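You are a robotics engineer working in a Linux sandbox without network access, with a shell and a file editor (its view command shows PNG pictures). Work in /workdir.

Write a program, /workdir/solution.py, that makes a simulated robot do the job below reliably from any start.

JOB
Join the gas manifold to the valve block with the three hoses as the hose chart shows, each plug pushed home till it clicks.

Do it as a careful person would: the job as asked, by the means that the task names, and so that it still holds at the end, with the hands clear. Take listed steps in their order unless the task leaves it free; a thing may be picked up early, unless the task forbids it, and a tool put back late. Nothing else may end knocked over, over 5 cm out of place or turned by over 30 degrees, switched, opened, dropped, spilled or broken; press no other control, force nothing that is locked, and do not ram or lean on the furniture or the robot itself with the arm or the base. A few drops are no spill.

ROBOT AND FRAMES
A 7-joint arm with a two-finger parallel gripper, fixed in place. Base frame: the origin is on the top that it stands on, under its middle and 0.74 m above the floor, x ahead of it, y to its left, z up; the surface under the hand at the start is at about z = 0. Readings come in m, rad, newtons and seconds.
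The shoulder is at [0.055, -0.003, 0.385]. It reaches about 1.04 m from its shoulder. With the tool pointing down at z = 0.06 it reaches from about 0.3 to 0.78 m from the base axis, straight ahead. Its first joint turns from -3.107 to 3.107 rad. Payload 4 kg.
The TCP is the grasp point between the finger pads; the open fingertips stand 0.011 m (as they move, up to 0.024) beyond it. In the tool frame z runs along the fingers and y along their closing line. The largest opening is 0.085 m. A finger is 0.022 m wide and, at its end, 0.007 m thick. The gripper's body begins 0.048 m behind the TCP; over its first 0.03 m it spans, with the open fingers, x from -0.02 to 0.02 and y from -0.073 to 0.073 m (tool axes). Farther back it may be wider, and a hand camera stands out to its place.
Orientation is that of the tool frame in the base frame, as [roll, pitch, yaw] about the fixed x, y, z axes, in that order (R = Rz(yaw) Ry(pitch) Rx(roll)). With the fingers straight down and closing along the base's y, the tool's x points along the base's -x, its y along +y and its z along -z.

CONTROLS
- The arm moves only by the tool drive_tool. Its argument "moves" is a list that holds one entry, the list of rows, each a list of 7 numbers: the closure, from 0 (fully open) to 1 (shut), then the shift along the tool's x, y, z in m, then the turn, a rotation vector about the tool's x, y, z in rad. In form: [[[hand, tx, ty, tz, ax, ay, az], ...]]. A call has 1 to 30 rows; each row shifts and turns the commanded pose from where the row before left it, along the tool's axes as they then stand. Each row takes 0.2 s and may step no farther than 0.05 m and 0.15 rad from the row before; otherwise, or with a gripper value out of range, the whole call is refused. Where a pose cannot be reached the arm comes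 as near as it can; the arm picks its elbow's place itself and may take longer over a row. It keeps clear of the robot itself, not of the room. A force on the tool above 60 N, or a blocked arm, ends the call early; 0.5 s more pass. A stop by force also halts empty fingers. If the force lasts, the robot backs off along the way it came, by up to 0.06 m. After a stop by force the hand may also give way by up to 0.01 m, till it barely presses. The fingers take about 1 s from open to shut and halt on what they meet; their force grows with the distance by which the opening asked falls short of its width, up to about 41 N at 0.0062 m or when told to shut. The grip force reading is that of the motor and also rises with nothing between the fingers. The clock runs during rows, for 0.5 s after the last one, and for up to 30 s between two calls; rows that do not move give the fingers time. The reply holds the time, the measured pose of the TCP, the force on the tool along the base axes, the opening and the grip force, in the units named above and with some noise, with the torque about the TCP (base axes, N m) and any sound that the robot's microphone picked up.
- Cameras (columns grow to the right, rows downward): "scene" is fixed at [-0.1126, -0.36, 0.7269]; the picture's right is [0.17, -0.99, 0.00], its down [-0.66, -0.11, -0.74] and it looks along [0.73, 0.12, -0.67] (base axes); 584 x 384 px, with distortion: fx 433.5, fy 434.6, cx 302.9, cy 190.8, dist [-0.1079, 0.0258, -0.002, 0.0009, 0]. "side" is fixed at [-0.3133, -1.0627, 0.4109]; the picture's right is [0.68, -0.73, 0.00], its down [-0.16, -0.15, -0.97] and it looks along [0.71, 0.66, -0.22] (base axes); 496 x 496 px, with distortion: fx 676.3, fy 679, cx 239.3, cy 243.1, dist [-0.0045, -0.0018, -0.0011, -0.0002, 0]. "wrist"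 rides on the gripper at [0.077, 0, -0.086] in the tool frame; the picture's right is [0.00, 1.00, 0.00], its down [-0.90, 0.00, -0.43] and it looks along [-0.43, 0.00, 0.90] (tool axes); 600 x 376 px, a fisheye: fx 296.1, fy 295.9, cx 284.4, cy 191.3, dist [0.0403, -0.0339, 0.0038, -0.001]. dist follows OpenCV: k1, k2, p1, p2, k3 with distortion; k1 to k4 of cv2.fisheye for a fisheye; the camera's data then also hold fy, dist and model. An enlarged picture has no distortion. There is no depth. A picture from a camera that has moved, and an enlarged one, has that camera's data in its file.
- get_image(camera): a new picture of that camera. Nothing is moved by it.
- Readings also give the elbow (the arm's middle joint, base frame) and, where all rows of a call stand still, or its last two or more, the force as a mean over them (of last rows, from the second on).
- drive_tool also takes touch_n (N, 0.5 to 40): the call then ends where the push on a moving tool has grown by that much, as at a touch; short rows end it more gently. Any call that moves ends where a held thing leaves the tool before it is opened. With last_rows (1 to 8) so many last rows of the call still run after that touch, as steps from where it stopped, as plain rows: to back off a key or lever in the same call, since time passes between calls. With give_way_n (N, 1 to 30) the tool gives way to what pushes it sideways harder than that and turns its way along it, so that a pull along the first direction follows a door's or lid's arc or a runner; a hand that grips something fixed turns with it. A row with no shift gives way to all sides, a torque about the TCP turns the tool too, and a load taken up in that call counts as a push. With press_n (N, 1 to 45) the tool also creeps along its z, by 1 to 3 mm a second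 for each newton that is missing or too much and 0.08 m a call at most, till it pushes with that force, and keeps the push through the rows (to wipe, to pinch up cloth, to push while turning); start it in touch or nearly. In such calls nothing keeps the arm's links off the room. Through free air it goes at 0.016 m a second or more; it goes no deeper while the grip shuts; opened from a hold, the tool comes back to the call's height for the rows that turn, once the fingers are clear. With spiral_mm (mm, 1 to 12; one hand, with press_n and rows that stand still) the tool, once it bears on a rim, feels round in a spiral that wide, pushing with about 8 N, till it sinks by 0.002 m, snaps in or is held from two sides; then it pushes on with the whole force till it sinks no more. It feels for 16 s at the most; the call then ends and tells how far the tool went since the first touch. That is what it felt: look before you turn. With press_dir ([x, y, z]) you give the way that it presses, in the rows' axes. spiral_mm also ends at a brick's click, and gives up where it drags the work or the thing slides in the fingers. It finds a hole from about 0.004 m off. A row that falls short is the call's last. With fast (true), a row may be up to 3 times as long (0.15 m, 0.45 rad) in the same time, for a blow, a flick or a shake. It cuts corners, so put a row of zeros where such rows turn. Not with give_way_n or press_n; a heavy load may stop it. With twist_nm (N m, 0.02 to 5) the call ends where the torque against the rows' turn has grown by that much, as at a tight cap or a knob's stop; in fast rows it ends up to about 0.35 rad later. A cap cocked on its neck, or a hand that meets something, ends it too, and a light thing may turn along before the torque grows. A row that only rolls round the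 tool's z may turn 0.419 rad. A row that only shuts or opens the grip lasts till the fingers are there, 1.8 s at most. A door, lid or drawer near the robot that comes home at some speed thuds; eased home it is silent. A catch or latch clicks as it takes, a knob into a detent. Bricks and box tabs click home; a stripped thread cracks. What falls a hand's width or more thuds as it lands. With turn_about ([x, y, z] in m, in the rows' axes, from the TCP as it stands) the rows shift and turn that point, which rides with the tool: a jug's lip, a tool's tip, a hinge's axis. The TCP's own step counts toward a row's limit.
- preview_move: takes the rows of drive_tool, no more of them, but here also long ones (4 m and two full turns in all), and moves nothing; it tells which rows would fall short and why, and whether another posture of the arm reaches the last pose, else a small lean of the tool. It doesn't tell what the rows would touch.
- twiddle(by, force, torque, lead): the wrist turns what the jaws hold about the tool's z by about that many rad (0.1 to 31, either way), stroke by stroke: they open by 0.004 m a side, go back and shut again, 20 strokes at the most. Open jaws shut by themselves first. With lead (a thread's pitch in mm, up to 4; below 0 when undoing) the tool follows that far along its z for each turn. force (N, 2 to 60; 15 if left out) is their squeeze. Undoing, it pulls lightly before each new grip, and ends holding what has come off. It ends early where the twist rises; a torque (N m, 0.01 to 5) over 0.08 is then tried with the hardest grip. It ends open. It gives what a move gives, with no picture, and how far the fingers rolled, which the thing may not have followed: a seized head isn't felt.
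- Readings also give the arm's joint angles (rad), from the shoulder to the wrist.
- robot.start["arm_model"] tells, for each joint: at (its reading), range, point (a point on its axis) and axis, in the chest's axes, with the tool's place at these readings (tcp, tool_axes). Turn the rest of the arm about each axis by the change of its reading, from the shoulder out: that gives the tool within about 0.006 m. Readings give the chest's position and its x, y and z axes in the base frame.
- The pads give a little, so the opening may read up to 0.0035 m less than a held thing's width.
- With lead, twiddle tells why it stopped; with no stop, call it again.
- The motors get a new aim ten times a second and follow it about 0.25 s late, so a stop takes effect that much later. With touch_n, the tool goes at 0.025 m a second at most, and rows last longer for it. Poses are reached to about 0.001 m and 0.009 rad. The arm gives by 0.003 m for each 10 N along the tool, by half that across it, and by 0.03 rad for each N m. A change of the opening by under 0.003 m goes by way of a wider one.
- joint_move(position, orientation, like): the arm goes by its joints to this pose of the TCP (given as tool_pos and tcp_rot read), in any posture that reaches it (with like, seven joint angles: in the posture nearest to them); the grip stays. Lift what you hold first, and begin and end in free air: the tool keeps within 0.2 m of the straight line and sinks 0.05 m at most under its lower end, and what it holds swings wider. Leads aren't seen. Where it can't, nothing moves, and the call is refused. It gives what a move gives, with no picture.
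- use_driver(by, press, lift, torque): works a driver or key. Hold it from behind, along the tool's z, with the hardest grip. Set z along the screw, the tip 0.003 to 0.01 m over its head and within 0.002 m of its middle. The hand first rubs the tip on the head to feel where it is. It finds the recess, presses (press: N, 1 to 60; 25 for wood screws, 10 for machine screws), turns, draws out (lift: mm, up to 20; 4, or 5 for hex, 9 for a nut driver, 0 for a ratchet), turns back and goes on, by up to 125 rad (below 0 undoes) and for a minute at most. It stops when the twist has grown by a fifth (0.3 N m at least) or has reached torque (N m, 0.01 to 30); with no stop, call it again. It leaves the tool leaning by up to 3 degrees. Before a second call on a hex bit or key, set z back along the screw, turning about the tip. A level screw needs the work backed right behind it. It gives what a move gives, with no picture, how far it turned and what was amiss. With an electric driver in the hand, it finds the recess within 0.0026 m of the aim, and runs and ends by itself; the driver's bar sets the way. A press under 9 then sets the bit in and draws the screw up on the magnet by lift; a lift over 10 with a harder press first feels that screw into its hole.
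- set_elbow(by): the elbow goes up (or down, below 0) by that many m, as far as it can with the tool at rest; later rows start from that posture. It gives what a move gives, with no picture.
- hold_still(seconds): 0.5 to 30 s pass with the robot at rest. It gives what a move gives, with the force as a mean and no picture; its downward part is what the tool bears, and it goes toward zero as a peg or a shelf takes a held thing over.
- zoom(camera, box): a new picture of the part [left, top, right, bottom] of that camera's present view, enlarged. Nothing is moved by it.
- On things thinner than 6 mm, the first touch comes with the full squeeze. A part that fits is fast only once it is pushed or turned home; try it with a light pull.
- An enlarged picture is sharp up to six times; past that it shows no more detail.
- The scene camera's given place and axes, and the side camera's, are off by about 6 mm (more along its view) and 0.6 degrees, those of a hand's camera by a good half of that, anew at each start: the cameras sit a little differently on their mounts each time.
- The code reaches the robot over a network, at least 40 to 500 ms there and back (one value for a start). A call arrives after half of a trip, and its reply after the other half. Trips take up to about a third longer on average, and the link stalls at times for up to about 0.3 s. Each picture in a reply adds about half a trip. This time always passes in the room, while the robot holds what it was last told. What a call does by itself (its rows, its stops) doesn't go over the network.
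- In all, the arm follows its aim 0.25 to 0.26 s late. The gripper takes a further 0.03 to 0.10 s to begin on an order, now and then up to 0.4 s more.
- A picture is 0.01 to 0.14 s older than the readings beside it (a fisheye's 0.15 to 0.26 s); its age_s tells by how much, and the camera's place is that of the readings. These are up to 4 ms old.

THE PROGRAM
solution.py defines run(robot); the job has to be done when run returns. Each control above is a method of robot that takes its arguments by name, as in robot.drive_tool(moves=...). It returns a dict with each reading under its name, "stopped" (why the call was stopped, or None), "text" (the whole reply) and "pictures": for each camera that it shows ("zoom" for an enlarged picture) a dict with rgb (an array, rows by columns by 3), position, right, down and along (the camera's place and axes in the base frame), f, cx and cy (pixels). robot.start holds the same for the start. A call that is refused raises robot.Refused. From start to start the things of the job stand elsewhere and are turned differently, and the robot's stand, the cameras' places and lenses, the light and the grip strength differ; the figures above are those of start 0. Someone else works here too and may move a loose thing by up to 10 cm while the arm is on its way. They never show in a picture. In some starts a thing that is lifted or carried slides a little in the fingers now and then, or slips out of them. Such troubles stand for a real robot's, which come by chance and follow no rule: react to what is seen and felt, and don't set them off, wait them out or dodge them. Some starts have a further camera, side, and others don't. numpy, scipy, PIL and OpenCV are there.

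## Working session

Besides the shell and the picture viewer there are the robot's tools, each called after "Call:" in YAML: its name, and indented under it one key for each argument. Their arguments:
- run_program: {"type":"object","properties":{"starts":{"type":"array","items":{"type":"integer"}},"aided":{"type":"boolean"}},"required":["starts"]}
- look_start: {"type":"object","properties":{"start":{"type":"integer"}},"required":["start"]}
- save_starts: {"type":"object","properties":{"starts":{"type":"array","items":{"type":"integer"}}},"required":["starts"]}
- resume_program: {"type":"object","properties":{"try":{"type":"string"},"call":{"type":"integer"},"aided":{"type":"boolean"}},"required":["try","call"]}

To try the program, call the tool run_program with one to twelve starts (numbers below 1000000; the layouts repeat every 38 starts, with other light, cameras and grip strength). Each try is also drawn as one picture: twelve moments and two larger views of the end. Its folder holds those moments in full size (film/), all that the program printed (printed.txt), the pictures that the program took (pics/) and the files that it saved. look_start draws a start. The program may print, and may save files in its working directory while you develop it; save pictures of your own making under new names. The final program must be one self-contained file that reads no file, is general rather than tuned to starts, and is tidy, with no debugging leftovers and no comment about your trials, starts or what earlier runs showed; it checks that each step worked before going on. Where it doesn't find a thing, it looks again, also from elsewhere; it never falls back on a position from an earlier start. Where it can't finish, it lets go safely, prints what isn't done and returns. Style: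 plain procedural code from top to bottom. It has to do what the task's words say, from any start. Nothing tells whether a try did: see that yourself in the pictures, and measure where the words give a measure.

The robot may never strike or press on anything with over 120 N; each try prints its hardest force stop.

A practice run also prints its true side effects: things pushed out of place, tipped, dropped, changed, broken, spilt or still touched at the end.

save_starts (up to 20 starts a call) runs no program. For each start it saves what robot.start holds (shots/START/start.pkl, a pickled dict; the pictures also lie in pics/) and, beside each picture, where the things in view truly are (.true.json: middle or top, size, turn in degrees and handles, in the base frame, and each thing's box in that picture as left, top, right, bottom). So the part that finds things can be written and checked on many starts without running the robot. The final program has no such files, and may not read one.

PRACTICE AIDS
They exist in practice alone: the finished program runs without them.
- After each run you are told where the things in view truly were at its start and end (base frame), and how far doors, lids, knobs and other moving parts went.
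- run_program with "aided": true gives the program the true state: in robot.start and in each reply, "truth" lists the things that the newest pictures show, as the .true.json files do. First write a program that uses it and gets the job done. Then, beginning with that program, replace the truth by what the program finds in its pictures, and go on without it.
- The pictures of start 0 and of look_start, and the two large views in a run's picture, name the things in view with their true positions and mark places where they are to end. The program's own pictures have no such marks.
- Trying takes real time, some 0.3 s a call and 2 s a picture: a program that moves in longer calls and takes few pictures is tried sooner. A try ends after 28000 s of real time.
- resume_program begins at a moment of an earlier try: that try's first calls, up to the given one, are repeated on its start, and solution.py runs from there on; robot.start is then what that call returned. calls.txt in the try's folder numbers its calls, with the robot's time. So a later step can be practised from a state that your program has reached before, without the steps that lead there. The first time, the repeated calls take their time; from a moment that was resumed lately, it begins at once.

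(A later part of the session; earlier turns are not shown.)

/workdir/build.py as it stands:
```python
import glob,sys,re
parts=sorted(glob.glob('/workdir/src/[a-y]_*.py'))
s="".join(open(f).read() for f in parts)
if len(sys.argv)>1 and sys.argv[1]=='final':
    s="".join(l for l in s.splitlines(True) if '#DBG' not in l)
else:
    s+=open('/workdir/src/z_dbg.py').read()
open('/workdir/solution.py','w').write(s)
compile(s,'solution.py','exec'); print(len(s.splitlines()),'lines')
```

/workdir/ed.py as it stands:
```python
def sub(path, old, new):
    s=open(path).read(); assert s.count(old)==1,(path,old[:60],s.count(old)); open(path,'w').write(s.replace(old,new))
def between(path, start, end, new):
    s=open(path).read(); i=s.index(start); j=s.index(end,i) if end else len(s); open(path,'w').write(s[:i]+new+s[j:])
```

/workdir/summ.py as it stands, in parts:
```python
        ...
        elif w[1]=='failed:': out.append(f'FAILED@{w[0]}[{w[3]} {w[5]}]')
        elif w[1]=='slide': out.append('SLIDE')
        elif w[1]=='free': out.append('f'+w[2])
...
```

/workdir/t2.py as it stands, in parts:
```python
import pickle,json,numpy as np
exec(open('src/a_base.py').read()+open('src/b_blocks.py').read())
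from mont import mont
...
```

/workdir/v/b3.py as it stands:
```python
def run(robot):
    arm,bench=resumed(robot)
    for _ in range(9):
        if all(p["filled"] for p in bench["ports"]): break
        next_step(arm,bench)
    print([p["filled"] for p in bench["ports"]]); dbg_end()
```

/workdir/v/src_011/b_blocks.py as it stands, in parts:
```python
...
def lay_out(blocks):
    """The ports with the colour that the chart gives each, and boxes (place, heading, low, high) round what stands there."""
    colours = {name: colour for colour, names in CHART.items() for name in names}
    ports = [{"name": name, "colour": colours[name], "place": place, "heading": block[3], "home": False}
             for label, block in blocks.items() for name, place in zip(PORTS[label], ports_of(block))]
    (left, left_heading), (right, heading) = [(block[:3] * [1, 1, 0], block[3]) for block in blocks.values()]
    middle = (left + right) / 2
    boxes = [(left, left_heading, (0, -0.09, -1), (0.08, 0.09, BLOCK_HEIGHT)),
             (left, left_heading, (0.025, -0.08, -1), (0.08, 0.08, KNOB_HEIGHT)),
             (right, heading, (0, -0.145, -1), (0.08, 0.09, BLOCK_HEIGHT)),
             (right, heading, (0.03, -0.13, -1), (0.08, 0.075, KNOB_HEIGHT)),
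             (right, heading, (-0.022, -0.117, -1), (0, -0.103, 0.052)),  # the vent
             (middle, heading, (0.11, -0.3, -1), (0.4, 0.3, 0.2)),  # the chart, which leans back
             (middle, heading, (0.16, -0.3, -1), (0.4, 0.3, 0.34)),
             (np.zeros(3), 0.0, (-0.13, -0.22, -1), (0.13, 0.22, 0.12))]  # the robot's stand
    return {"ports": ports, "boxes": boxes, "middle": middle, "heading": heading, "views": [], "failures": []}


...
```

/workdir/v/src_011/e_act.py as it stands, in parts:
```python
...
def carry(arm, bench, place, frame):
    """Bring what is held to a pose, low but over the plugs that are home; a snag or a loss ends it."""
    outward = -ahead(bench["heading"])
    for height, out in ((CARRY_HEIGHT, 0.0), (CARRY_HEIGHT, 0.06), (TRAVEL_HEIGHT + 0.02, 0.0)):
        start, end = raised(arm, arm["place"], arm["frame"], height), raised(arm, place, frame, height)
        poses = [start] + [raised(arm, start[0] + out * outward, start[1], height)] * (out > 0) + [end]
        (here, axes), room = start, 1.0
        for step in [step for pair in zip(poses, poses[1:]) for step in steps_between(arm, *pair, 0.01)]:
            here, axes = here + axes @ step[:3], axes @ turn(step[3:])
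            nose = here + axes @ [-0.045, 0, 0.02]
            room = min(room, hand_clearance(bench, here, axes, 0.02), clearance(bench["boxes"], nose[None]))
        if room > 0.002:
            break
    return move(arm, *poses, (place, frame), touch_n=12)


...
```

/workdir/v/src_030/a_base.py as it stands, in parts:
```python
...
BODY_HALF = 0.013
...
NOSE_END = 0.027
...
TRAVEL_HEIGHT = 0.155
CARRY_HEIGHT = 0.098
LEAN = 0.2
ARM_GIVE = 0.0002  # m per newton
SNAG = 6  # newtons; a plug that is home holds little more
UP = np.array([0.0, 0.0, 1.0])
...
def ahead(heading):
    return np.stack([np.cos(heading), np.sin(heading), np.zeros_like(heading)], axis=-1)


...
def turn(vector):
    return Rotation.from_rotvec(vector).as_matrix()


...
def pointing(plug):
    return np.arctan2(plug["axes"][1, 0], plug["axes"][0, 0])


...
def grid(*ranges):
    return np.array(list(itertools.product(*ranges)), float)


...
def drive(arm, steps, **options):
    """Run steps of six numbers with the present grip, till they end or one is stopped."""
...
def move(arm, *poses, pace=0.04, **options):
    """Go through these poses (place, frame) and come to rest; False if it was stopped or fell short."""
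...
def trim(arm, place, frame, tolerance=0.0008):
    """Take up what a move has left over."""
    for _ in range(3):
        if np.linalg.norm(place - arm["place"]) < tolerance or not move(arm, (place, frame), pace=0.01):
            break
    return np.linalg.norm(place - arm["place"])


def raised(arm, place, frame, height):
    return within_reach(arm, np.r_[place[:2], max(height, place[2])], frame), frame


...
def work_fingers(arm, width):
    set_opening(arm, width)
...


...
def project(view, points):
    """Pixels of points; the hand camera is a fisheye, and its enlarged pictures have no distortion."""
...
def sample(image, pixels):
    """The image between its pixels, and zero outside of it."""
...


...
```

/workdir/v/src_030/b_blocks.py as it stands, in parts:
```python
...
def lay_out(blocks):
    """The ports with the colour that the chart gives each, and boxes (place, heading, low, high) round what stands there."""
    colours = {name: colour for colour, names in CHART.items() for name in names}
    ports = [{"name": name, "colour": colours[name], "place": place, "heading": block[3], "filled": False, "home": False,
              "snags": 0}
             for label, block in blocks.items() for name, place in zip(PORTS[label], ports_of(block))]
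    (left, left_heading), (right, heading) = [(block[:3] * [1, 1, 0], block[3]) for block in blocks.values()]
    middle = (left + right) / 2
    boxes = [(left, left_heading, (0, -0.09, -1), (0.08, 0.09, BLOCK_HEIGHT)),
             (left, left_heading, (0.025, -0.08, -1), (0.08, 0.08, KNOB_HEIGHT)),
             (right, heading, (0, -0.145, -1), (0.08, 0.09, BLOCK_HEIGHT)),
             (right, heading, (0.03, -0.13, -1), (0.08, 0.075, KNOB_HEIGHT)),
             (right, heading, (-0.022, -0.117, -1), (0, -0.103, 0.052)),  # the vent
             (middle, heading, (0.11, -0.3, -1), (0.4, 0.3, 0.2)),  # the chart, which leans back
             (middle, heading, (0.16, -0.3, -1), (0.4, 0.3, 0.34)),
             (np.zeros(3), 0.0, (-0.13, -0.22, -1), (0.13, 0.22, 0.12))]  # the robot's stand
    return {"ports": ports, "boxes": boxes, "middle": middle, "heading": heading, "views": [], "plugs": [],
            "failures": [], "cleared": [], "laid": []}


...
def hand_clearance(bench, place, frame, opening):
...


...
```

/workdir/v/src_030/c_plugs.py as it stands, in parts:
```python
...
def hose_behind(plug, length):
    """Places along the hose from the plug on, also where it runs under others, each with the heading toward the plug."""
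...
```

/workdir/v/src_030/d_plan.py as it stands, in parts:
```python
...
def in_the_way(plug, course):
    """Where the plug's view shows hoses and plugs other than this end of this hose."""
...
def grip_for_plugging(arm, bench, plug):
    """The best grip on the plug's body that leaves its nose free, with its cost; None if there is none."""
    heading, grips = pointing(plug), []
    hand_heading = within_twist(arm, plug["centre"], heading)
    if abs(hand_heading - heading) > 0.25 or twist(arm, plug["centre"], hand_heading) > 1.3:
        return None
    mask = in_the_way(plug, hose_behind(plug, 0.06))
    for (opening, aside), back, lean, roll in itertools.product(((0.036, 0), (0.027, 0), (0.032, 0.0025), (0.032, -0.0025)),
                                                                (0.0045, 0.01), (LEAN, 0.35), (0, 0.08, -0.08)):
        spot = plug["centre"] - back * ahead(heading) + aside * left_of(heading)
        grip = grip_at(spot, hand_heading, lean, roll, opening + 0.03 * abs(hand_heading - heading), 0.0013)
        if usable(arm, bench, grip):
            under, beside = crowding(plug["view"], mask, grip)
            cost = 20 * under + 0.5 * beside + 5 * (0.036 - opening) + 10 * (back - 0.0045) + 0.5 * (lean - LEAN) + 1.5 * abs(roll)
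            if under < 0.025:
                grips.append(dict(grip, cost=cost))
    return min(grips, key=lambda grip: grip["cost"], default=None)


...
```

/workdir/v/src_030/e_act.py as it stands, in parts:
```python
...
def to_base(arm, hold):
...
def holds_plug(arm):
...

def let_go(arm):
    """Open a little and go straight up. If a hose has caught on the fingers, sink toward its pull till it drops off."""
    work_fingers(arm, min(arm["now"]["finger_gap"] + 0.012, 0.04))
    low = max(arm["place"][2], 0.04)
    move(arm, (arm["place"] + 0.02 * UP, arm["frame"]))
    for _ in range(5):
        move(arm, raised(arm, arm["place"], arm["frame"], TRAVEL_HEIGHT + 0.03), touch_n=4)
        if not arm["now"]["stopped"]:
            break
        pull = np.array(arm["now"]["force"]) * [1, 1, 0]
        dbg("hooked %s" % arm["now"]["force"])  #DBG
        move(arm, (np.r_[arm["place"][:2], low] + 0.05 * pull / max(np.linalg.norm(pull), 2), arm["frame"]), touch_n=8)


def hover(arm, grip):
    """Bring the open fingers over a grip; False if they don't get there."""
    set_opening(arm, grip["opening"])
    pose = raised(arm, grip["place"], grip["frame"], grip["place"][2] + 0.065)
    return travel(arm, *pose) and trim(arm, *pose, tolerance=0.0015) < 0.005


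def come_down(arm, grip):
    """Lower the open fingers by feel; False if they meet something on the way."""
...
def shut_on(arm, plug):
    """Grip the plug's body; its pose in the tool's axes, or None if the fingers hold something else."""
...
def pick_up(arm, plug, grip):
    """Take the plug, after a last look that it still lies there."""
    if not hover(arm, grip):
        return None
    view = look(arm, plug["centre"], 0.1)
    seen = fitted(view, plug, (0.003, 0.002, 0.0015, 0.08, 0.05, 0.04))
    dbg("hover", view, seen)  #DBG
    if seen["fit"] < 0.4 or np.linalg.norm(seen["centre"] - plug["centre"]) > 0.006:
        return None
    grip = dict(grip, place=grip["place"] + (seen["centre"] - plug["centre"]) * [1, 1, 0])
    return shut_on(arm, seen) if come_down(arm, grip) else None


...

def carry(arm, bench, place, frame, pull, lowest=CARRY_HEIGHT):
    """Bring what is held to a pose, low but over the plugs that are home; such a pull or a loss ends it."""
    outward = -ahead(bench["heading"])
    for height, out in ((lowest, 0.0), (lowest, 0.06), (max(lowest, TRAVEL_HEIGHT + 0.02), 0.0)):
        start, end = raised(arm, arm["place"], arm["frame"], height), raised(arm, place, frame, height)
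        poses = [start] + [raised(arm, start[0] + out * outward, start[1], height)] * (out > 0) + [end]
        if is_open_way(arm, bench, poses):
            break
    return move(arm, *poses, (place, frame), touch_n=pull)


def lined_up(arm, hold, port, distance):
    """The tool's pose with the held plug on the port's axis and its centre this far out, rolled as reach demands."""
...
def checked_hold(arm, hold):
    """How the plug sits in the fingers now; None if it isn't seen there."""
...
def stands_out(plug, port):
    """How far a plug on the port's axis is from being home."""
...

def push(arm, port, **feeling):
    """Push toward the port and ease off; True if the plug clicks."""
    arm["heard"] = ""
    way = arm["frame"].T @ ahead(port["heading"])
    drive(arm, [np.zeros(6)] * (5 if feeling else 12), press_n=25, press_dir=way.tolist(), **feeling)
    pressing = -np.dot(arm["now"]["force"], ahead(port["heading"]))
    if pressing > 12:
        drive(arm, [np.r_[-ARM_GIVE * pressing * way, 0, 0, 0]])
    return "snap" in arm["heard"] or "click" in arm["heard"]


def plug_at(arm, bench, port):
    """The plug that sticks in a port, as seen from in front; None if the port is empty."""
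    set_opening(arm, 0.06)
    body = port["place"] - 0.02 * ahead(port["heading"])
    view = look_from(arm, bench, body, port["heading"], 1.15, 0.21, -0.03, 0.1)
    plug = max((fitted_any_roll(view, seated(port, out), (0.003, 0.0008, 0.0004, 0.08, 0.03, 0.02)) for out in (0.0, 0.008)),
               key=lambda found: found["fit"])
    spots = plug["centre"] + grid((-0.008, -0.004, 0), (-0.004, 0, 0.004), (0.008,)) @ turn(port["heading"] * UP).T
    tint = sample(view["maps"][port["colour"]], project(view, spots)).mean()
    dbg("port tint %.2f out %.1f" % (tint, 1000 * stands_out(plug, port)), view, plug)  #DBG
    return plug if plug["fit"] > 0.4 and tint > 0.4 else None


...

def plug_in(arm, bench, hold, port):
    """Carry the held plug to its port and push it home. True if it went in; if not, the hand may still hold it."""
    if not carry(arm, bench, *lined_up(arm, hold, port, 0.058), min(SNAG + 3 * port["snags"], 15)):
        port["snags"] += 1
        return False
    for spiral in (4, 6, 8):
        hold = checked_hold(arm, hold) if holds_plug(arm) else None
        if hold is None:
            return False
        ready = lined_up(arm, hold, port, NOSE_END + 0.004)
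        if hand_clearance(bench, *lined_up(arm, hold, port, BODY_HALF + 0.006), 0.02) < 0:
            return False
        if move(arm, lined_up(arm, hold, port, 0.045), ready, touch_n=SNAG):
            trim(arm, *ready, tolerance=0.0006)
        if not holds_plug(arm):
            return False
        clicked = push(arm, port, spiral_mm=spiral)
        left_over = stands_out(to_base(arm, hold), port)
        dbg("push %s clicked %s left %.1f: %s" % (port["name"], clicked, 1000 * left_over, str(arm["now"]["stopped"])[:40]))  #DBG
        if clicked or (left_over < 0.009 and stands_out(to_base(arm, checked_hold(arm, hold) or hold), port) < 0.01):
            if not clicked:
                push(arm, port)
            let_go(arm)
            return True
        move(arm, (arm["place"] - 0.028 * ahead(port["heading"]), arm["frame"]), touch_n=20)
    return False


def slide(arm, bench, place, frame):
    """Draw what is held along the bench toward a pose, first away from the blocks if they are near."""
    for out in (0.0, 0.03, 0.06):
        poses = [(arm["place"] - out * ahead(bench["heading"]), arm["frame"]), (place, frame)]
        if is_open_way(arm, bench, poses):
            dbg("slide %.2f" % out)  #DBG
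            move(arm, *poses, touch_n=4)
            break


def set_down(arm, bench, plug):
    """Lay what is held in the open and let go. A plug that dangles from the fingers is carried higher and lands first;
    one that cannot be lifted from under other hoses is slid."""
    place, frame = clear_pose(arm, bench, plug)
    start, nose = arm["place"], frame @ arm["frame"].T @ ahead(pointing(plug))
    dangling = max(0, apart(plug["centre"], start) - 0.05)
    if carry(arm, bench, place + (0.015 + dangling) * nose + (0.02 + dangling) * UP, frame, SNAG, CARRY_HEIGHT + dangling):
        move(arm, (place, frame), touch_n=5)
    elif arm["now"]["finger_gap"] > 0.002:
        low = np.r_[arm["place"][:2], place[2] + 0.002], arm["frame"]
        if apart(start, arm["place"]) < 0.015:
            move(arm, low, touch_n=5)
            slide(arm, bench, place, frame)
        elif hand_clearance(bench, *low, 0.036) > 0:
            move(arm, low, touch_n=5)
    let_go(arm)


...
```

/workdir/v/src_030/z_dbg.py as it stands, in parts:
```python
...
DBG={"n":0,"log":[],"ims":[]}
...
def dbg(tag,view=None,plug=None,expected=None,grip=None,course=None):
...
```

```bash
cd /workdir && python3 - <<'E'
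from ed import *
e='src/e_act.py'
between(e,'def let_go(arm):','def hover(arm, grip):','''def let_go(arm):
    """Open a little and go straight up. If a hose has caught on the fingers, sink toward its pull till it drops off."""
    work_fingers(arm, min(arm["now"]["finger_gap"] + 0.012, 0.04))
    low = max(arm["place"][2], 0.04)
    move(arm, (arm["place"] + 0.02 * UP, arm["frame"]))
    for _ in range(5):
        move(arm, raised(arm, arm["place"], arm["frame"], TRAVEL_HEIGHT + 0.03), touch_n=4)
        if not arm["now"]["stopped"]:
            break
        pull = np.array(arm["now"]["force"])
        if pull[2] < 0 and np.linalg.norm(pull) > 2.5:
            dbg("hooked %s" % arm["now"]["force"])  #DBG
            move(arm, (np.r_[arm["place"][:2] + 0.05 * pull[:2] / max(np.hypot(*pull[:2]), 2), low], arm["frame"]), touch_n=8)


''')
sub(e,'''    """Take the plug, after a last look that it still lies there."""''','''    """Take the plug, after a last look that it still lies there, and draw it back if a hose is on its nose."""''')
sub(e,'''    return shut_on(arm, seen) if come_down(arm, grip) else None
''','''    hold = shut_on(arm, seen) if come_down(arm, grip) else None
    if hold and grip["covered"]:
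        dbg("covered")  #DBG
        move(arm, (arm["place"] - 0.03 * ahead(pointing(seen)) + 0.001 * UP, arm["frame"]), touch_n=4)
    return hold
''')
between(e,'def push(arm, port, **feeling):','def plug_at(','''def push(arm, port, spiral=None):
    """Push toward the port, feeling round for its hole if a spiral's width in mm is given; True if the plug clicks."""
    arm["heard"] = ""
    way = arm["frame"].T @ ahead(port["heading"])
    if spiral:
        drive(arm, [np.zeros(6)] * 5, press_n=PUSH, press_dir=way.tolist(), spiral_mm=spiral)
    else:
        drive(arm, [np.r_[0.0015 * way, 0, 0, 0]] * 30, touch_n=PUSH)
    return "snap" in arm["heard"] or "click" in arm["heard"]


''')
between(e,'def plug_in(arm, bench, hold, port):','def slide(','''def plug_in(arm, bench, hold, port):
    """Carry the held plug to its port, pulling a little harder each time its hose snags, and push it home.
    True if it went in; if not, the hand may still hold it."""
    if not any(holds_plug(arm) and carry(arm, bench, *lined_up(arm, hold, port, 0.058)) for _ in range(3)):
        return False
    for spiral in (4, 6, 8):
        hold = checked_hold(arm, hold) if holds_plug(arm) else None
        if hold is None:
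            return False
        ready = lined_up(arm, hold, port, NOSE_END + 0.004)
        if hand_clearance(bench, *lined_up(arm, hold, port, BODY_HALF + 0.006), 0.02) < 0:
            return False
        if move(arm, lined_up(arm, hold, port, 0.045), ready, touch_n=SNAG):
            trim(arm, *ready, tolerance=0.0006)
        if not holds_plug(arm):
            return False
        home = push(arm, port, spiral)
        dbg("push %s clicked %s left %.1f: %s" % (port["name"], home, 1000 * stands_out(to_base(arm, hold), port), str(arm["now"]["stopped"])[:40]))  #DBG
        if not home and stands_out(to_base(arm, hold), port) < 0.009:
            hold = checked_hold(arm, hold) or hold
            if stands_out(to_base(arm, hold), port) < 0.01:
                home = push(arm, port) or stands_out(to_base(arm, checked_hold(arm, hold) or hold), port) < 0.001
                dbg("second %s %s" % (home, arm["heard"]))  #DBG
        if home:
            let_go(arm)
            return True
        move(arm, (arm["place"] - 0.028 * ahead(port["heading"]), arm["frame"]), touch_n=20)
    return False


''')
sub(e,'def carry(arm, bench, place, frame, pull, lowest=CARRY_HEIGHT):','def carry(arm, bench, place, frame, lowest=CARRY_HEIGHT):')
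sub(e,'such a pull or a loss ends it.','a snag or a loss ends it.')
sub(e,'(place, frame), touch_n=pull)','(place, frame), touch_n=SNAG)')
sub(e,'frame, SNAG, CARRY_HEIGHT + dangling)','frame, CARRY_HEIGHT + dangling)')
sub('src/a_base.py','ARM_GIVE = 0.0002  # m per newton\n','PUSH = 25  # newtons\n')
sub('src/b_blocks.py',''', "home": False,
              "snags": 0}''',''', "home": False}''')
d='src/d_plan.py'
sub(d,'''    mask = in_the_way(plug, hose_behind(plug, 0.06))
''','''    mask = in_the_way(plug, hose_behind(plug, 0.06))
    by_nose = plug["centre"] + grid(np.linspace(0.016, 0.028, 5), (-0.008, 0, 0.008), (0,)) @ turn(heading * UP).T
    covered = sample(mask, project(plug["view"], by_nose)).sum() > 1.5
''')
sub(d,'grips.append(dict(grip, cost=cost))\n    return min','grips.append(dict(grip, cost=cost, covered=covered))\n    return min')
sub(d,'''with its cost; None if there is none."""''','''with its cost and whether a hose covers that nose;
    None if there is none."""''')
sub('summ.py',"        elif w[1]=='slide'","        elif w[1]=='covered': out.append('COV')\n        elif w[1]=='second': out.append('2nd:'+''.join(w[2:]))\n        elif w[1]=='slide'")
E
grep -n "ARM_GIVE\|snags" src/*.py; grep -n "" runs/030_start67/calls.txt | awk '$2>505 && $2<530'| head -20;  grep -n "" runs/030_start91/calls.txt | awk '$2>245 && $2<262'; grep "survey 9" runs/030_start67/log.txt; python3 mk.py runs/030_start67 v/b3.py
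```

```text
src/e_act.py:162:    """Carry the held plug to its port, pulling a little harder each time its hose snags, and push it home.
272:272 513.9 s drive_tool
273:273 515.8 s drive_tool
274:274 516.9 s drive_tool
275:275 518.0 s drive_tool
276:276 524.4 s drive_tool
277:277 526.7 s drive_tool
278:278 527.6 s drive_tool
279:279 527.7 s zoom
121:121 245.2 s drive_tool
122:122 246.4 s drive_tool
123:123 253.0 s drive_tool
124:124 255.6 s drive_tool
125:125 256.6 s drive_tool
126:126 256.9 s zoom
127:127 259.5 s drive_tool
128:128 260.5 s drive_tool
129:129 260.8 s zoom
531 survey 9 (2 views) yel(0.00 0.08) l0.97 c0.0
```

Call:
resume_program:
  try: "030_start67"
  call: 276

```text
start 67: the program ran to its end; ended at 587 s after 33 calls; force stops 0; side effects: none; picture: runs/032_start67/film.png
truly, at the start (base frame, m): blue hose middle [0.764, -0.03, 0.006]; blue plug middle [0.765, 0.115, 0.009], turned -19.0 degrees; blue plug middle [0.857, 0.079, 0.009], turned -21.0 degrees; black hose middle [0.309, 0.034, 0.004]; black plug middle [0.32, 0.178, 0.009], turned -25.0 degrees; black plug middle [0.411, 0.136, 0.009], turned -25.0 degrees; yellow hose middle [0.687, -0.081, 0.006]; yellow plug middle [0.57, 0.004, 0.009], turned 34.0 degrees; yellow plug middle [0.653, 0.057, 0.01], turned 37.0 degrees; hose chart middle [0.657, 0.39, 0.161], turned -3.0 degrees
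truly, at the end (base frame, m): blue hose middle [0.633, 0.09, 0.048]; blue plug middle [0.437, 0.158, 0.045], turned 6.0 degrees; blue plug middle [0.726, 0.158, 0.045], turned 1.0 degrees; black hose middle [0.621, 0.08, 0.052]; black plug middle [0.49, 0.158, 0.045], turned 1.0 degrees; black plug middle [0.67, 0.158, 0.044], turned -2.0 degrees; yellow hose middle [0.676, 0.088, 0.049]; yellow plug middle [0.547, 0.158, 0.045], turned 5.0 degrees; yellow plug middle [0.778, 0.158, 0.045], turned -5.0 degrees; hose chart middle [0.657, 0.39, 0.161], turned -3.0 degrees
[True, True, True, True, True, True]
takes 1 failed 0 parks 0 shifts 0 pushes 1 surveys 1 contorted 0 port looks 0
```

```bash
cd /workdir && cat runs/032_start67/log.txt | cut -c1-150; tail -16 runs/032_start67/replies.txt | sed 's/j\[[^]]*\]//' | cut -c1-110; python3 mk.py runs/030_start91 v/b3.py; ls runs/032_start67/film | tail -4
```

```text
531 survey 1 (2 views) yel(0.00 0.08) l1.00 c0.0
535 close l1.00 0.50/0.48 yellow uv(-0.001 0.076) h-1 fit 0.50 #1
535 take yellow to SHIELD cost 0.00 open 0.036 yellow uv(-0.001 0.076) h-1 fit 0.50 #2
542 hover yellow uv(-0.001 0.075) h-0 fit 0.58 #3
   563 *  | stopped in row 8: the force on the tool changed by as much as was aske | f6 
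568 hand yellow uv(0.170 0.061) h-0 fit 0.53 d(-2.3 0.6 2.2) r(28 -1 -0) gap 0.0185 #4
   579 * snap | stopped in row 5: it sank and bears again, or is held from two sides;  | f3 
579 push SHIELD clicked True left -3.2: stopped in row 5: it sank and bears agai
548.5 p[0.607, 0.085, 0.026] f[-1.0, 2.0, 0.0] g0.0356  |  | None
549.5 p[0.606, 0.087, 0.027] f[-1.0, 0.0, -0.0] g0.0356  |  | None
550.6 p[0.606, 0.087, 0.027] f[0.0, 0.0, 0.0] g0.0356  |  | None
551.7 p[0.607, 0.086, 0.026] f[1.0, 0.0, -0.0] g0.0356  |  | None
553.2 p[0.607, 0.086, 0.026] f[-0.0, 0.0, -0.0] g0.0199  |  | None
563.4 p[0.753, 0.096, 0.096] f[-6.0, -0.0, -0.0] g0.0192  |  | stopped in row 8: the force on the tool changed
567.4 p[0.777, 0.098, 0.06] f[-8.0, 0.0, 1.0] g0.0185  |  | None
568.3 p[0.777, 0.098, 0.06] f[-7.0, 1.0, 0.0] g0.0185  |  | None
571.7 p[0.78, 0.126, 0.058] f[-8.0, -0.0, 0.0] g0.0185  |  | None
572.8 p[0.779, 0.126, 0.057] f[-8.0, -1.0, -0.0] g0.0185  |  | None
573.9 p[0.779, 0.126, 0.059] f[-7.0, 0.0, 1.0] g0.0185  |  | None
574.9 p[0.779, 0.126, 0.057] f[-6.0, 0.0, 1.0] g0.0185  |  | None
579.0 p[0.777, 0.148, 0.057] f[-3.0, -1.0, 0.0] g0.0182  | snap | stopped in row 5: it sank and bears again, o
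580.3 p[0.777, 0.148, 0.057] f[1.0, -0.0, -1.0] g0.0310  |  | None
581.4 p[0.776, 0.148, 0.078] f[-0.0, 0.0, -0.0] g0.0310  |  | None
586.6 p[0.776, 0.147, 0.185] f[0.0, -0.0, -1.0] g0.0310  |  | None
08_304s.png
09_394s.png
10_490s.png
11_587s.png
```

Call:
resume_program:
  try: "030_start91"
  call: 123

```text
start 91: the program ran to its end; ended at 475 s after 104 calls; force stops 0; side effects: none; picture: runs/033_start91/film.png
truly, at the start (base frame, m): blue hose middle [0.698, -0.463, 0.003]; blue plug middle [0.595, -0.362, 0.009], turned 26.0 degrees; blue plug middle [0.686, -0.32, 0.009], turned 25.0 degrees; black hose middle [0.482, -0.315, 0.004]; black plug middle [0.383, -0.21, 0.009], turned 23.0 degrees; black plug middle [0.475, -0.171, 0.009], turned 23.0 degrees; yellow hose middle [0.585, -0.329, 0.006]; yellow plug middle [0.578, -0.183, 0.009], turned -24.0 degrees; yellow plug middle [0.669, -0.224, 0.009], turned -24.0 degrees; hose chart middle [0.544, 0.092, 0.161], turned -1.0 degrees
truly, at the end (base frame, m): blue hose middle [0.531, -0.257, 0.023]; blue plug middle [0.385, -0.141, 0.045], turned 2.0 degrees; blue plug middle [0.675, -0.141, 0.045], turned -2.0 degrees; black hose middle [0.53, -0.272, 0.024]; black plug middle [0.44, -0.141, 0.045], turned 1.0 degrees; black plug middle [0.62, -0.142, 0.045], turned -1.0 degrees; yellow hose middle [0.618, -0.263, 0.024]; yellow plug middle [0.495, -0.141, 0.045], turned 1.0 degrees; yellow plug middle [0.73, -0.141, 0.045], turned -1.0 degrees; hose chart middle [0.544, 0.092, 0.161], turned -1.0 degrees
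[True, True, True, True, True, True]
takes 3 failed 0 parks 0 shifts 1 pushes 3 surveys 4 contorted 0 port looks 0
```

View /workdir/runs/032_start67/film.png

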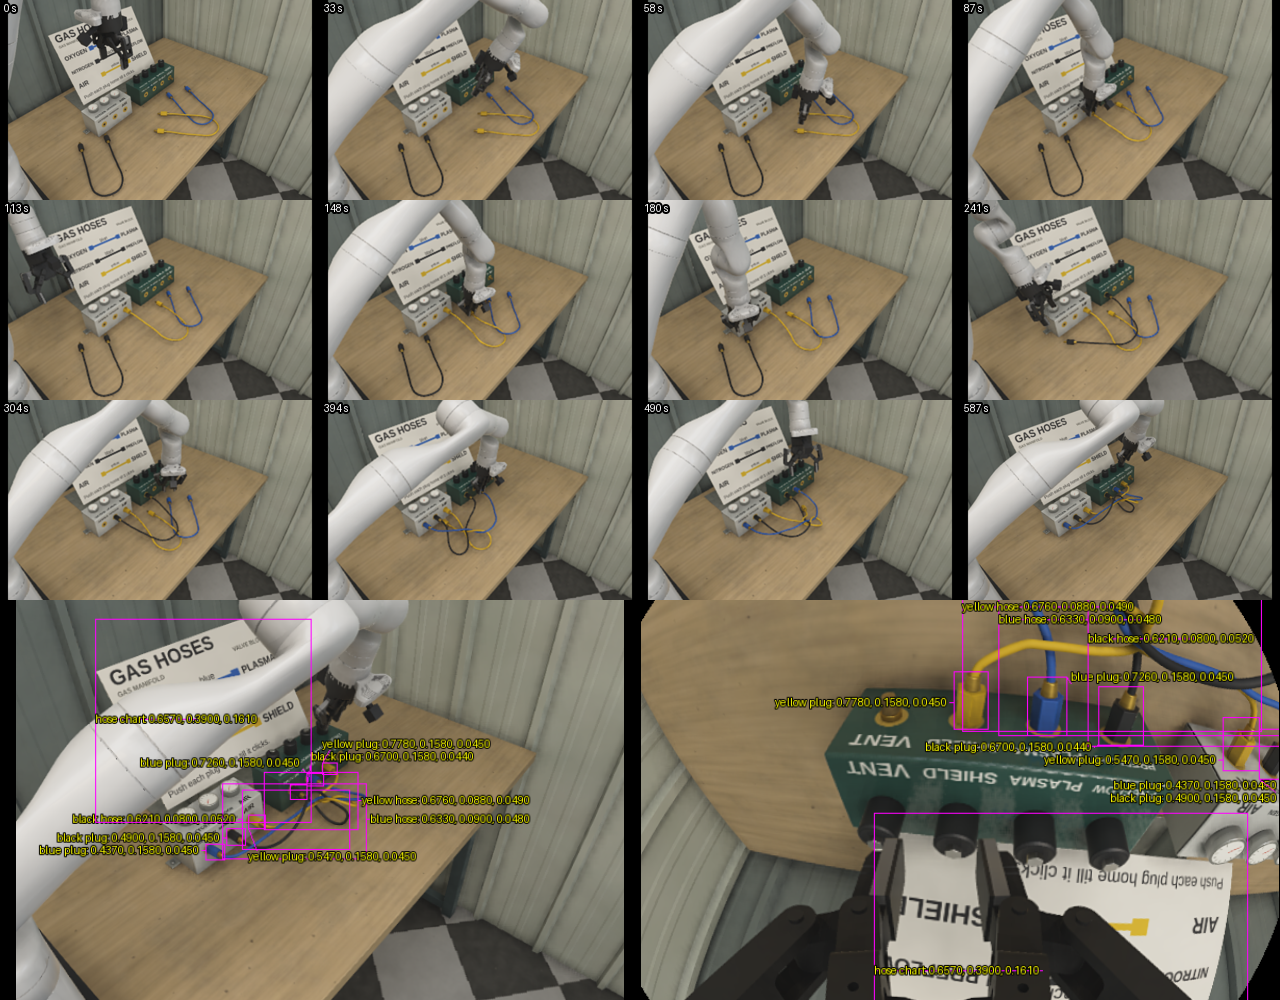

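```bash
cd /workdir && python3 summ.py 033; rm -rf v/src_034; cp -r src v/src_034; python3 build.py; python3 -c "
print([ (s,s%38) for s in range(96,134)])"; python3 - <<'E'
import collections
ran=[*range(0,39),40,42,47,48,49,51,53,55,56,62,63,64,65,67,69,71,85,91]
import glob
c=collections.Counter()
for d in glob.glob('/workdir/runs/0*_start*'):
    n=int(d.split('/')[-1][:3])
    if n in (20,22,30): c[int(d.split('start')[1])%38]+=1
print(sorted(c.items())); print([l for l in range(38) if l not in c])
E
```

```text
033_start91 blu>PLA(0.17,0.17,-54) COV blu>OXY(-0.16,0.10,39) SHIFT@390:yel(0.02,0.01,-0)o0.065 f0.072 to(-0.02,0.09,38)c0.13 yel>AIR(-0.01,0.09,28)
1362 lines
[(96, 20), (97, 21), (98, 22), (99, 23), (100, 24), (101, 25), (102, 26), (103, 27), (104, 28), (105, 29), (106, 30), (107, 31), (108, 32), (109, 33), (110, 34), (111, 35), (112, 36), (113, 37), (114, 0), (115, 1), (116, 2), (117, 3), (118, 4), (119, 5), (120, 6), (121, 7), (122, 8), (123, 9), (124, 10), (125, 11), (126, 12), (127, 13), (128, 14), (129, 15), (130, 16), (131, 17), (132, 18), (133, 19)]
[(0, 1), (2, 1), (4, 1), (5, 1), (9, 2), (10, 1), (11, 1), (13, 1), (15, 2), (16, 1), (17, 2), (18, 1), (19, 1), (20, 1), (21, 1), (22, 1), (23, 1), (24, 1), (25, 2), (26, 1), (27, 2), (28, 1), (29, 1), (30, 1), (31, 1), (32, 1), (33, 1), (34, 1), (35, 1), (36, 1), (37, 1)]
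[1, 3, 6, 7, 8, 12, 14]
```

Call:
run_program:
  starts: [115,117,120,121,122,126,128,96,98,100,104,106]

```text
start 115: the program ran to its end; ended at 465 s after 261 calls; force stops 0; side effects: none; picture: runs/034_start115/film.png
truly, at the start (base frame, m): blue hose middle [0.721, -0.337, 0.004]; blue plug middle [0.689, -0.197, 0.009], turned -7.0 degrees; blue plug middle [0.788, -0.21, 0.009], turned -7.0 degrees; black hose middle [0.256, -0.312, 0.004]; black plug middle [0.282, -0.171, 0.009], turned -31.0 degrees; black plug middle [0.368, -0.222, 0.009], turned -31.0 degrees; yellow hose middle [0.506, -0.313, 0.004]; yellow plug middle [0.514, -0.169, 0.009], turned -23.0 degrees; yellow plug middle [0.606, -0.209, 0.009], turned -23.0 degrees
truly, at the end (base frame, m): blue hose middle [0.54, -0.257, 0.026]; blue plug middle [0.386, -0.141, 0.045], turned 2.0 degrees; blue plug middle [0.674, -0.141, 0.045], turned -2.0 degrees; black hose middle [0.546, -0.27, 0.026]; black plug middle [0.44, -0.141, 0.045], turned 1.0 degrees; black plug middle [0.62, -0.142, 0.045], turned -1.0 degrees; yellow hose middle [0.585, -0.259, 0.027]; yellow plug middle [0.495, -0.141, 0.045], turned -1.0 degrees; yellow plug middle [0.729, -0.141, 0.045], turned -2.0 degrees; hose chart middle [0.504, 0.09, 0.161], turned -3.0 degrees
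All six plugs are home.
takes 6 failed 0 parks 1 shifts 0 pushes 6 surveys 7 contorted 0 port looks 6

start 117: the program ran to its end; ended at 519 s after 304 calls; force stops 0; side effects: none; picture: runs/034_start117/film.png
truly, at the start (base frame, m): blue hose middle [0.774, 0.423, 0.004]; blue plug middle [0.634, 0.39, 0.009], turned 83.0 degrees; blue plug middle [0.646, 0.489, 0.009], turned 83.0 degrees; black hose middle [0.396, -0.027, 0.004]; black plug middle [0.302, 0.082, 0.009], turned 21.0 degrees; black plug middle [0.396, 0.117, 0.009], turned 21.0 degrees; yellow hose middle [0.591, 0.178, 0.004]; yellow plug middle [0.447, 0.182, 0.009], turned 68.0 degrees; yellow plug middle [0.484, 0.274, 0.009], turned 69.0 degrees; hose chart middle [0.322, 0.433, 0.161], turned 47.0 degrees
truly, at the end (base frame, m): blue hose middle [0.522, 0.157, 0.03]; blue plug middle [0.337, 0.137, 0.045], turned 46.0 degrees; blue plug middle [0.542, 0.342, 0.045], turned 44.0 degrees; black hose middle [0.531, 0.147, 0.023]; black plug middle [0.376, 0.176, 0.045], turned 45.0 degrees; black plug middle [0.503, 0.303, 0.045], turned 45.0 degrees; yellow hose middle [0.584, 0.208, 0.022]; yellow plug middle [0.415, 0.215, 0.045], turned 46.0 degrees; yellow plug middle [0.58, 0.381, 0.045], turned 43.0 degrees; hose chart middle [0.322, 0.433, 0.161], turned 47.0 degrees
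All six plugs are home.
takes 6 failed 0 parks 0 shifts 1 pushes 6 surveys 7 contorted 0 port looks 6

start 120: the program ran to its end; ended at 413 s after 237 calls; force stops 0; side effects: none; picture: runs/034_start120/film.png
truly, at the start (base frame, m): blue hose middle [0.29, -0.76, 0.004]; blue plug middle [0.369, -0.639, 0.009], turned -53.0 degrees; blue plug middle [0.429, -0.719, 0.009], turned -53.0 degrees; black hose middle [0.041, -0.298, 0.004]; black plug middle [0.158, -0.214, 0.009], turned -75.0 degrees; black plug middle [0.184, -0.311, 0.009], turned -75.0 degrees; yellow hose middle [0.147, -0.482, 0.004]; yellow plug middle [0.261, -0.394, 0.009], turned -73.0 degrees; yellow plug middle [0.291, -0.49, 0.009], turned -73.0 degrees; hose chart middle [0.535, -0.252, 0.161], turned -41.0 degrees
truly, at the end (base frame, m): blue hose middle [0.275, -0.495, 0.032]; blue plug middle [0.243, -0.301, 0.045], turned -45.0 degrees; blue plug middle [0.448, -0.506, 0.045], turned -45.0 degrees; black hose middle [0.255, -0.496, 0.023]; black plug middle [0.282, -0.34, 0.045], turned -45.0 degrees; black plug middle [0.409, -0.467, 0.045], turned -45.0 degrees; yellow hose middle [0.303, -0.532, 0.028]; yellow plug middle [0.321, -0.379, 0.045], turned -45.0 degrees; yellow plug middle [0.487, -0.545, 0.045], turned -46.0 degrees; hose chart middle [0.535, -0.252, 0.161], turned -41.0 degrees
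All six plugs are home.
takes 6 failed 0 parks 1 shifts 0 pushes 6 surveys 7 contorted 0 port looks 6

start 121: the program ran to its end; ended at 492 s after 261 calls; force stops 0; side effects: none; picture: runs/034_start121/film.png
truly, at the start (base frame, m): blue hose middle [0.667, 0.346, 0.004]; blue plug middle [0.578, 0.46, 0.009], turned 18.0 degrees; blue plug middle [0.673, 0.49, 0.009], turned 18.0 degrees; black hose middle [0.453, 0.097, 0.004]; black plug middle [0.323, 0.16, 0.009], turned 44.0 degrees; black plug middle [0.395, 0.229, 0.009], turned 44.0 degrees; yellow hose middle [0.634, 0.26, 0.006]; yellow plug middle [0.493, 0.303, 0.009], turned 55.0 degrees; yellow plug middle [0.559, 0.382, 0.009], turned 51.0 degrees
truly, at the end (base frame, m): blue hose middle [0.529, 0.307, 0.027]; blue plug middle [0.337, 0.279, 0.045], turned 46.0 degrees; blue plug middle [0.541, 0.483, 0.045], turned 43.0 degrees; black hose middle [0.541, 0.301, 0.026]; black plug middle [0.376, 0.318, 0.045], turned 46.0 degrees; black plug middle [0.503, 0.444, 0.045], turned 44.0 degrees; yellow hose middle [0.562, 0.337, 0.027]; yellow plug middle [0.414, 0.356, 0.045], turned 44.0 degrees; yellow plug middle [0.58, 0.522, 0.045], turned 44.0 degrees; hose chart middle [0.332, 0.613, 0.161], turned 48.0 degrees
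All six plugs are home.
takes 6 failed 0 parks 1 shifts 1 pushes 6 surveys 8 contorted 0 port looks 6

start 122: the program ran to its end; ended at 534 s after 260 calls; force stops 0; side effects: none; picture: runs/034_start122/film.png
truly, at the start (base frame, m): blue hose middle [0.566, 0.593, 0.004]; blue plug middle [0.422, 0.604, 0.009], turned 65.0 degrees; blue plug middle [0.464, 0.695, 0.009], turned 65.0 degrees; black hose middle [0.108, 0.232, 0.004]; black plug middle [0.012, 0.34, 0.009], turned 21.0 degrees; black plug middle [0.105, 0.376, 0.009], turned 21.0 degrees; yellow hose middle [0.316, 0.361, 0.004]; yellow plug middle [0.217, 0.466, 0.009], turned 23.0 degrees; yellow plug middle [0.309, 0.505, 0.009], turned 23.0 degrees
truly, at the end (base frame, m): blue hose middle [0.316, 0.449, 0.026]; blue plug middle [0.125, 0.42, 0.045], turned 46.0 degrees; blue plug middle [0.329, 0.625, 0.045], turned 43.0 degrees; black hose middle [0.329, 0.442, 0.026]; black plug middle [0.164, 0.459, 0.045], turned 46.0 degrees; black plug middle [0.291, 0.586, 0.045], turned 45.0 degrees; yellow hose middle [0.349, 0.478, 0.026]; yellow plug middle [0.202, 0.498, 0.045], turned 44.0 degrees; yellow plug middle [0.368, 0.663, 0.045], turned 44.0 degrees; hose chart middle [0.13, 0.751, 0.161], turned 49.0 degrees
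All six plugs are home.
takes 6 failed 0 parks 0 shifts 0 pushes 6 surveys 6 contorted 1 port looks 6

start 126: the program ran to its end; ended at 484 s after 236 calls; force stops 0; side effects: none; picture: runs/034_start126/film.png
truly, at the start (base frame, m): blue hose middle [0.252, -0.667, 0.004]; blue plug middle [0.352, -0.562, 0.009], turned -64.0 degrees; blue plug middle [0.396, -0.652, 0.009], turned -64.0 degrees; black hose middle [0.042, -0.415, 0.004]; black plug middle [0.041, -0.271, 0.009], turned -20.0 degrees; black plug middle [0.135, -0.304, 0.009], turned -20.0 degrees; yellow hose middle [0.112, -0.626, 0.004]; yellow plug middle [0.132, -0.483, 0.009], turned -28.0 degrees; yellow plug middle [0.22, -0.53, 0.009], turned -28.0 degrees; hose chart middle [0.438, -0.242, 0.161], turned -40.0 degrees
truly, at the end (base frame, m): blue hose middle [0.204, -0.496, 0.03]; blue plug middle [0.173, -0.302, 0.045], turned -43.0 degrees; blue plug middle [0.377, -0.506, 0.045], turned -46.0 degrees; black hose middle [0.181, -0.494, 0.023]; black plug middle [0.211, -0.34, 0.045], turned -45.0 degrees; black plug middle [0.338, -0.468, 0.045], turned -45.0 degrees; yellow hose middle [0.232, -0.531, 0.026]; yellow plug middle [0.25, -0.379, 0.045], turned -45.0 degrees; yellow plug middle [0.416, -0.545, 0.045], turned -47.0 degrees; hose chart middle [0.438, -0.242, 0.161], turned -40.0 degrees
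All six plugs are home.
takes 6 failed 0 parks 1 shifts 0 pushes 6 surveys 7 contorted 3 port looks 6

start 128: the program ran to its end; ended at 420 s after 227 calls; force stops 0; side effects: none; picture: runs/034_start128/film.png
truly, at the start (base frame, m): blue hose middle [0.808, -0.023, 0.004]; blue plug middle [0.713, 0.086, 0.009], turned 21.0 degrees; blue plug middle [0.806, 0.122, 0.009], turned 21.0 degrees; black hose middle [0.446, -0.018, 0.004]; black plug middle [0.37, 0.105, 0.009], turned 11.0 degrees; black plug middle [0.468, 0.124, 0.009], turned 11.0 degrees; yellow hose middle [0.603, 0.009, 0.004]; yellow plug middle [0.559, 0.147, 0.009], turned -2.0 degrees; yellow plug middle [0.659, 0.143, 0.009], turned -2.0 degrees
truly, at the end (base frame, m): blue hose middle [0.53, 0.092, 0.03]; blue plug middle [0.385, 0.209, 0.045], turned 0.0 degrees; blue plug middle [0.675, 0.209, 0.045], turned -1.0 degrees; black hose middle [0.531, 0.079, 0.023]; black plug middle [0.44, 0.209, 0.045], turned 0.0 degrees; black plug middle [0.62, 0.209, 0.045], turned -1.0 degrees; yellow hose middle [0.61, 0.085, 0.023]; yellow plug middle [0.495, 0.209, 0.045], turned 0.0 degrees; yellow plug middle [0.73, 0.209, 0.045], turned 0.0 degrees; hose chart middle [0.496, 0.436, 0.161], turned 2.0 degrees
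All six plugs are home.
takes 6 failed 0 parks 1 shifts 0 pushes 6 surveys 7 contorted 0 port looks 6

start 96: the program ran to its end; ended at 475 s after 239 calls; force stops 0; side effects: none; picture: runs/034_start96/film.png
truly, at the start (base frame, m): blue hose middle [0.324, -0.684, 0.004]; blue plug middle [0.412, -0.57, 0.009], turned -58.0 degrees; blue plug middle [0.465, -0.655, 0.009], turned -58.0 degrees; black hose middle [0.101, -0.521, 0.004]; black plug middle [0.112, -0.377, 0.009], turned -25.0 degrees; black plug middle [0.203, -0.419, 0.009], turned -25.0 degrees; yellow hose middle [0.115, -0.608, 0.006]; yellow plug middle [0.115, -0.462, 0.009], turned -19.0 degrees; yellow plug middle [0.209, -0.499, 0.009], turned -21.0 degrees; hose chart middle [0.457, -0.223, 0.161], turned -46.0 degrees
truly, at the end (base frame, m): blue hose middle [0.227, -0.522, 0.029]; blue plug middle [0.208, -0.337, 0.045], turned -45.0 degrees; blue plug middle [0.412, -0.542, 0.045], turned -46.0 degrees; black hose middle [0.218, -0.531, 0.022]; black plug middle [0.247, -0.376, 0.045], turned -45.0 degrees; black plug middle [0.373, -0.503, 0.045], turned -47.0 degrees; yellow hose middle [0.28, -0.585, 0.023]; yellow plug middle [0.286, -0.415, 0.045], turned -45.0 degrees; yellow plug middle [0.451, -0.581, 0.045], turned -46.0 degrees; hose chart middle [0.457, -0.223, 0.161], turned -46.0 degrees
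All six plugs are home.
takes 6 failed 0 parks 0 shifts 2 pushes 6 surveys 8 contorted 0 port looks 6

start 98: the program ran to its end; ended at 444 s after 237 calls; force stops 0; side effects: none; picture: runs/034_start98/film.png
truly, at the start (base frame, m): blue hose middle [0.754, -0.338, 0.004]; blue plug middle [0.676, -0.217, 0.009], turned 12.0 degrees; blue plug middle [0.774, -0.195, 0.009], turned 12.0 degrees; black hose middle [0.316, -0.339, 0.004]; black plug middle [0.288, -0.198, 0.009], turned -9.0 degrees; black plug middle [0.387, -0.214, 0.009], turned -9.0 degrees; yellow hose middle [0.587, -0.269, 0.004]; yellow plug middle [0.539, -0.133, 0.009], turned -1.0 degrees; yellow plug middle [0.639, -0.135, 0.009], turned -1.0 degrees; hose chart middle [0.584, 0.136, 0.161], turned 2.0 degrees
truly, at the end (base frame, m): blue hose middle [0.479, -0.207, 0.023]; blue plug middle [0.335, -0.091, 0.045], turned 0.0 degrees; blue plug middle [0.624, -0.092, 0.045], turned -1.0 degrees; black hose middle [0.481, -0.222, 0.024]; black plug middle [0.39, -0.092, 0.045], turned 1.0 degrees; black plug middle [0.57, -0.092, 0.045], turned -1.0 degrees; yellow hose middle [0.56, -0.216, 0.024]; yellow plug middle [0.445, -0.091, 0.045], turned 0.0 degrees; yellow plug middle [0.68, -0.092, 0.045], turned 0.0 degrees; hose chart middle [0.584, 0.136, 0.161], turned 2.0 degrees
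All six plugs are home.
takes 6 failed 0 parks 1 shifts 0 pushes 6 surveys 7 contorted 0 port looks 6

start 100: the program ran to its end; ended at 587 s after 323 calls; force stops 0; side effects: none; picture: runs/034_start100/film.png
truly, at the start (base frame, m): blue hose middle [0.7, -0.147, 0.005]; blue plug middle [0.616, -0.023, 0.01], turned 19.0 degrees; blue plug middle [0.718, -0.009, 0.01], turned 17.0 degrees; black hose middle [0.614, 0.033, 0.006]; black plug middle [0.509, 0.131, 0.009], turned 27.0 degrees; black plug middle [0.597, 0.177, 0.009], turned 26.0 degrees; yellow hose middle [0.693, -0.033, 0.004]; yellow plug middle [0.61, 0.086, 0.009], turned 16.0 degrees; yellow plug middle [0.707, 0.11, 0.009], turned 15.0 degrees
truly, at the end (base frame, m): blue hose middle [0.58, 0.041, 0.03]; blue plug middle [0.435, 0.159, 0.045], turned 1.0 degrees; blue plug middle [0.725, 0.158, 0.045], turned -2.0 degrees; black hose middle [0.578, 0.029, 0.023]; black plug middle [0.49, 0.158, 0.045], turned 0.0 degrees; black plug middle [0.67, 0.158, 0.045], turned 0.0 degrees; yellow hose middle [0.663, 0.034, 0.023]; yellow plug middle [0.545, 0.159, 0.045], turned 1.0 degrees; yellow plug middle [0.78, 0.158, 0.045], turned -1.0 degrees; hose chart middle [0.614, 0.408, 0.161], turned 1.0 degrees
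All six plugs are home.
takes 6 failed 0 parks 0 shifts 3 pushes 6 surveys 9 contorted 0 port looks 6

start 104: the program ran to its end; ended at 473 s after 268 calls; force stops 0; side effects: none; picture: runs/034_start104/film.png
truly, at the start (base frame, m): blue hose middle [0.632, 0.522, 0.004]; blue plug middle [0.498, 0.577, 0.009], turned 48.0 degrees; blue plug middle [0.566, 0.651, 0.009], turned 48.0 degrees; black hose middle [0.226, 0.262, 0.004]; black plug middle [0.126, 0.366, 0.009], turned 24.0 degrees; black plug middle [0.217, 0.406, 0.009], turned 24.0 degrees; yellow hose middle [0.471, 0.459, 0.004]; yellow plug middle [0.343, 0.526, 0.009], turned 42.0 degrees; yellow plug middle [0.417, 0.593, 0.009], turned 42.0 degrees
truly, at the end (base frame, m): blue hose middle [0.382, 0.441, 0.029]; blue plug middle [0.196, 0.42, 0.045], turned 46.0 degrees; blue plug middle [0.4, 0.624, 0.045], turned 43.0 degrees; black hose middle [0.401, 0.444, 0.023]; black plug middle [0.235, 0.459, 0.045], turned 46.0 degrees; black plug middle [0.362, 0.586, 0.044], turned 44.0 degrees; yellow hose middle [0.423, 0.478, 0.03]; yellow plug middle [0.273, 0.498, 0.045], turned 44.0 degrees; yellow plug middle [0.439, 0.663, 0.045], turned 44.0 degrees; hose chart middle [0.227, 0.757, 0.161], turned 47.0 degrees
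All six plugs are home.
takes 6 failed 0 parks 0 shifts 2 pushes 6 surveys 8 contorted 0 port looks 6

start 106: the program ran to its end; ended at 660 s after 302 calls; force stops 0; side effects: none; picture: runs/034_start106/film.png
truly, at the start (base frame, m): blue hose middle [0.797, -0.255, 0.004]; blue plug middle [0.724, -0.131, 0.009], turned 10.0 degrees; blue plug middle [0.823, -0.113, 0.009], turned 10.0 degrees; black hose middle [0.243, -0.203, 0.004]; black plug middle [0.29, -0.066, 0.009], turned -39.0 degrees; black plug middle [0.367, -0.129, 0.009], turned -39.0 degrees; yellow hose middle [0.504, -0.31, 0.004]; yellow plug middle [0.4, -0.21, 0.009], turned 26.0 degrees; yellow plug middle [0.49, -0.166, 0.009], turned 26.0 degrees
truly, at the end (base frame, m): blue hose middle [0.532, -0.158, 0.029]; blue plug middle [0.386, -0.041, 0.045], turned 2.0 degrees; blue plug middle [0.675, -0.041, 0.045], turned -1.0 degrees; black hose middle [0.529, -0.171, 0.022]; black plug middle [0.44, -0.041, 0.045], turned 1.0 degrees; black plug middle [0.62, -0.042, 0.045], turned -2.0 degrees; yellow hose middle [0.611, -0.166, 0.027]; yellow plug middle [0.495, -0.041, 0.045], turned 1.0 degrees; yellow plug middle [0.73, -0.041, 0.045], turned 0.0 degrees; hose chart middle [0.521, 0.184, 0.161], turned 0.0 degrees
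All six plugs are home.
takes 6 failed 0 parks 2 shifts 1 pushes 6 surveys 9 contorted 1 port looks 6
```

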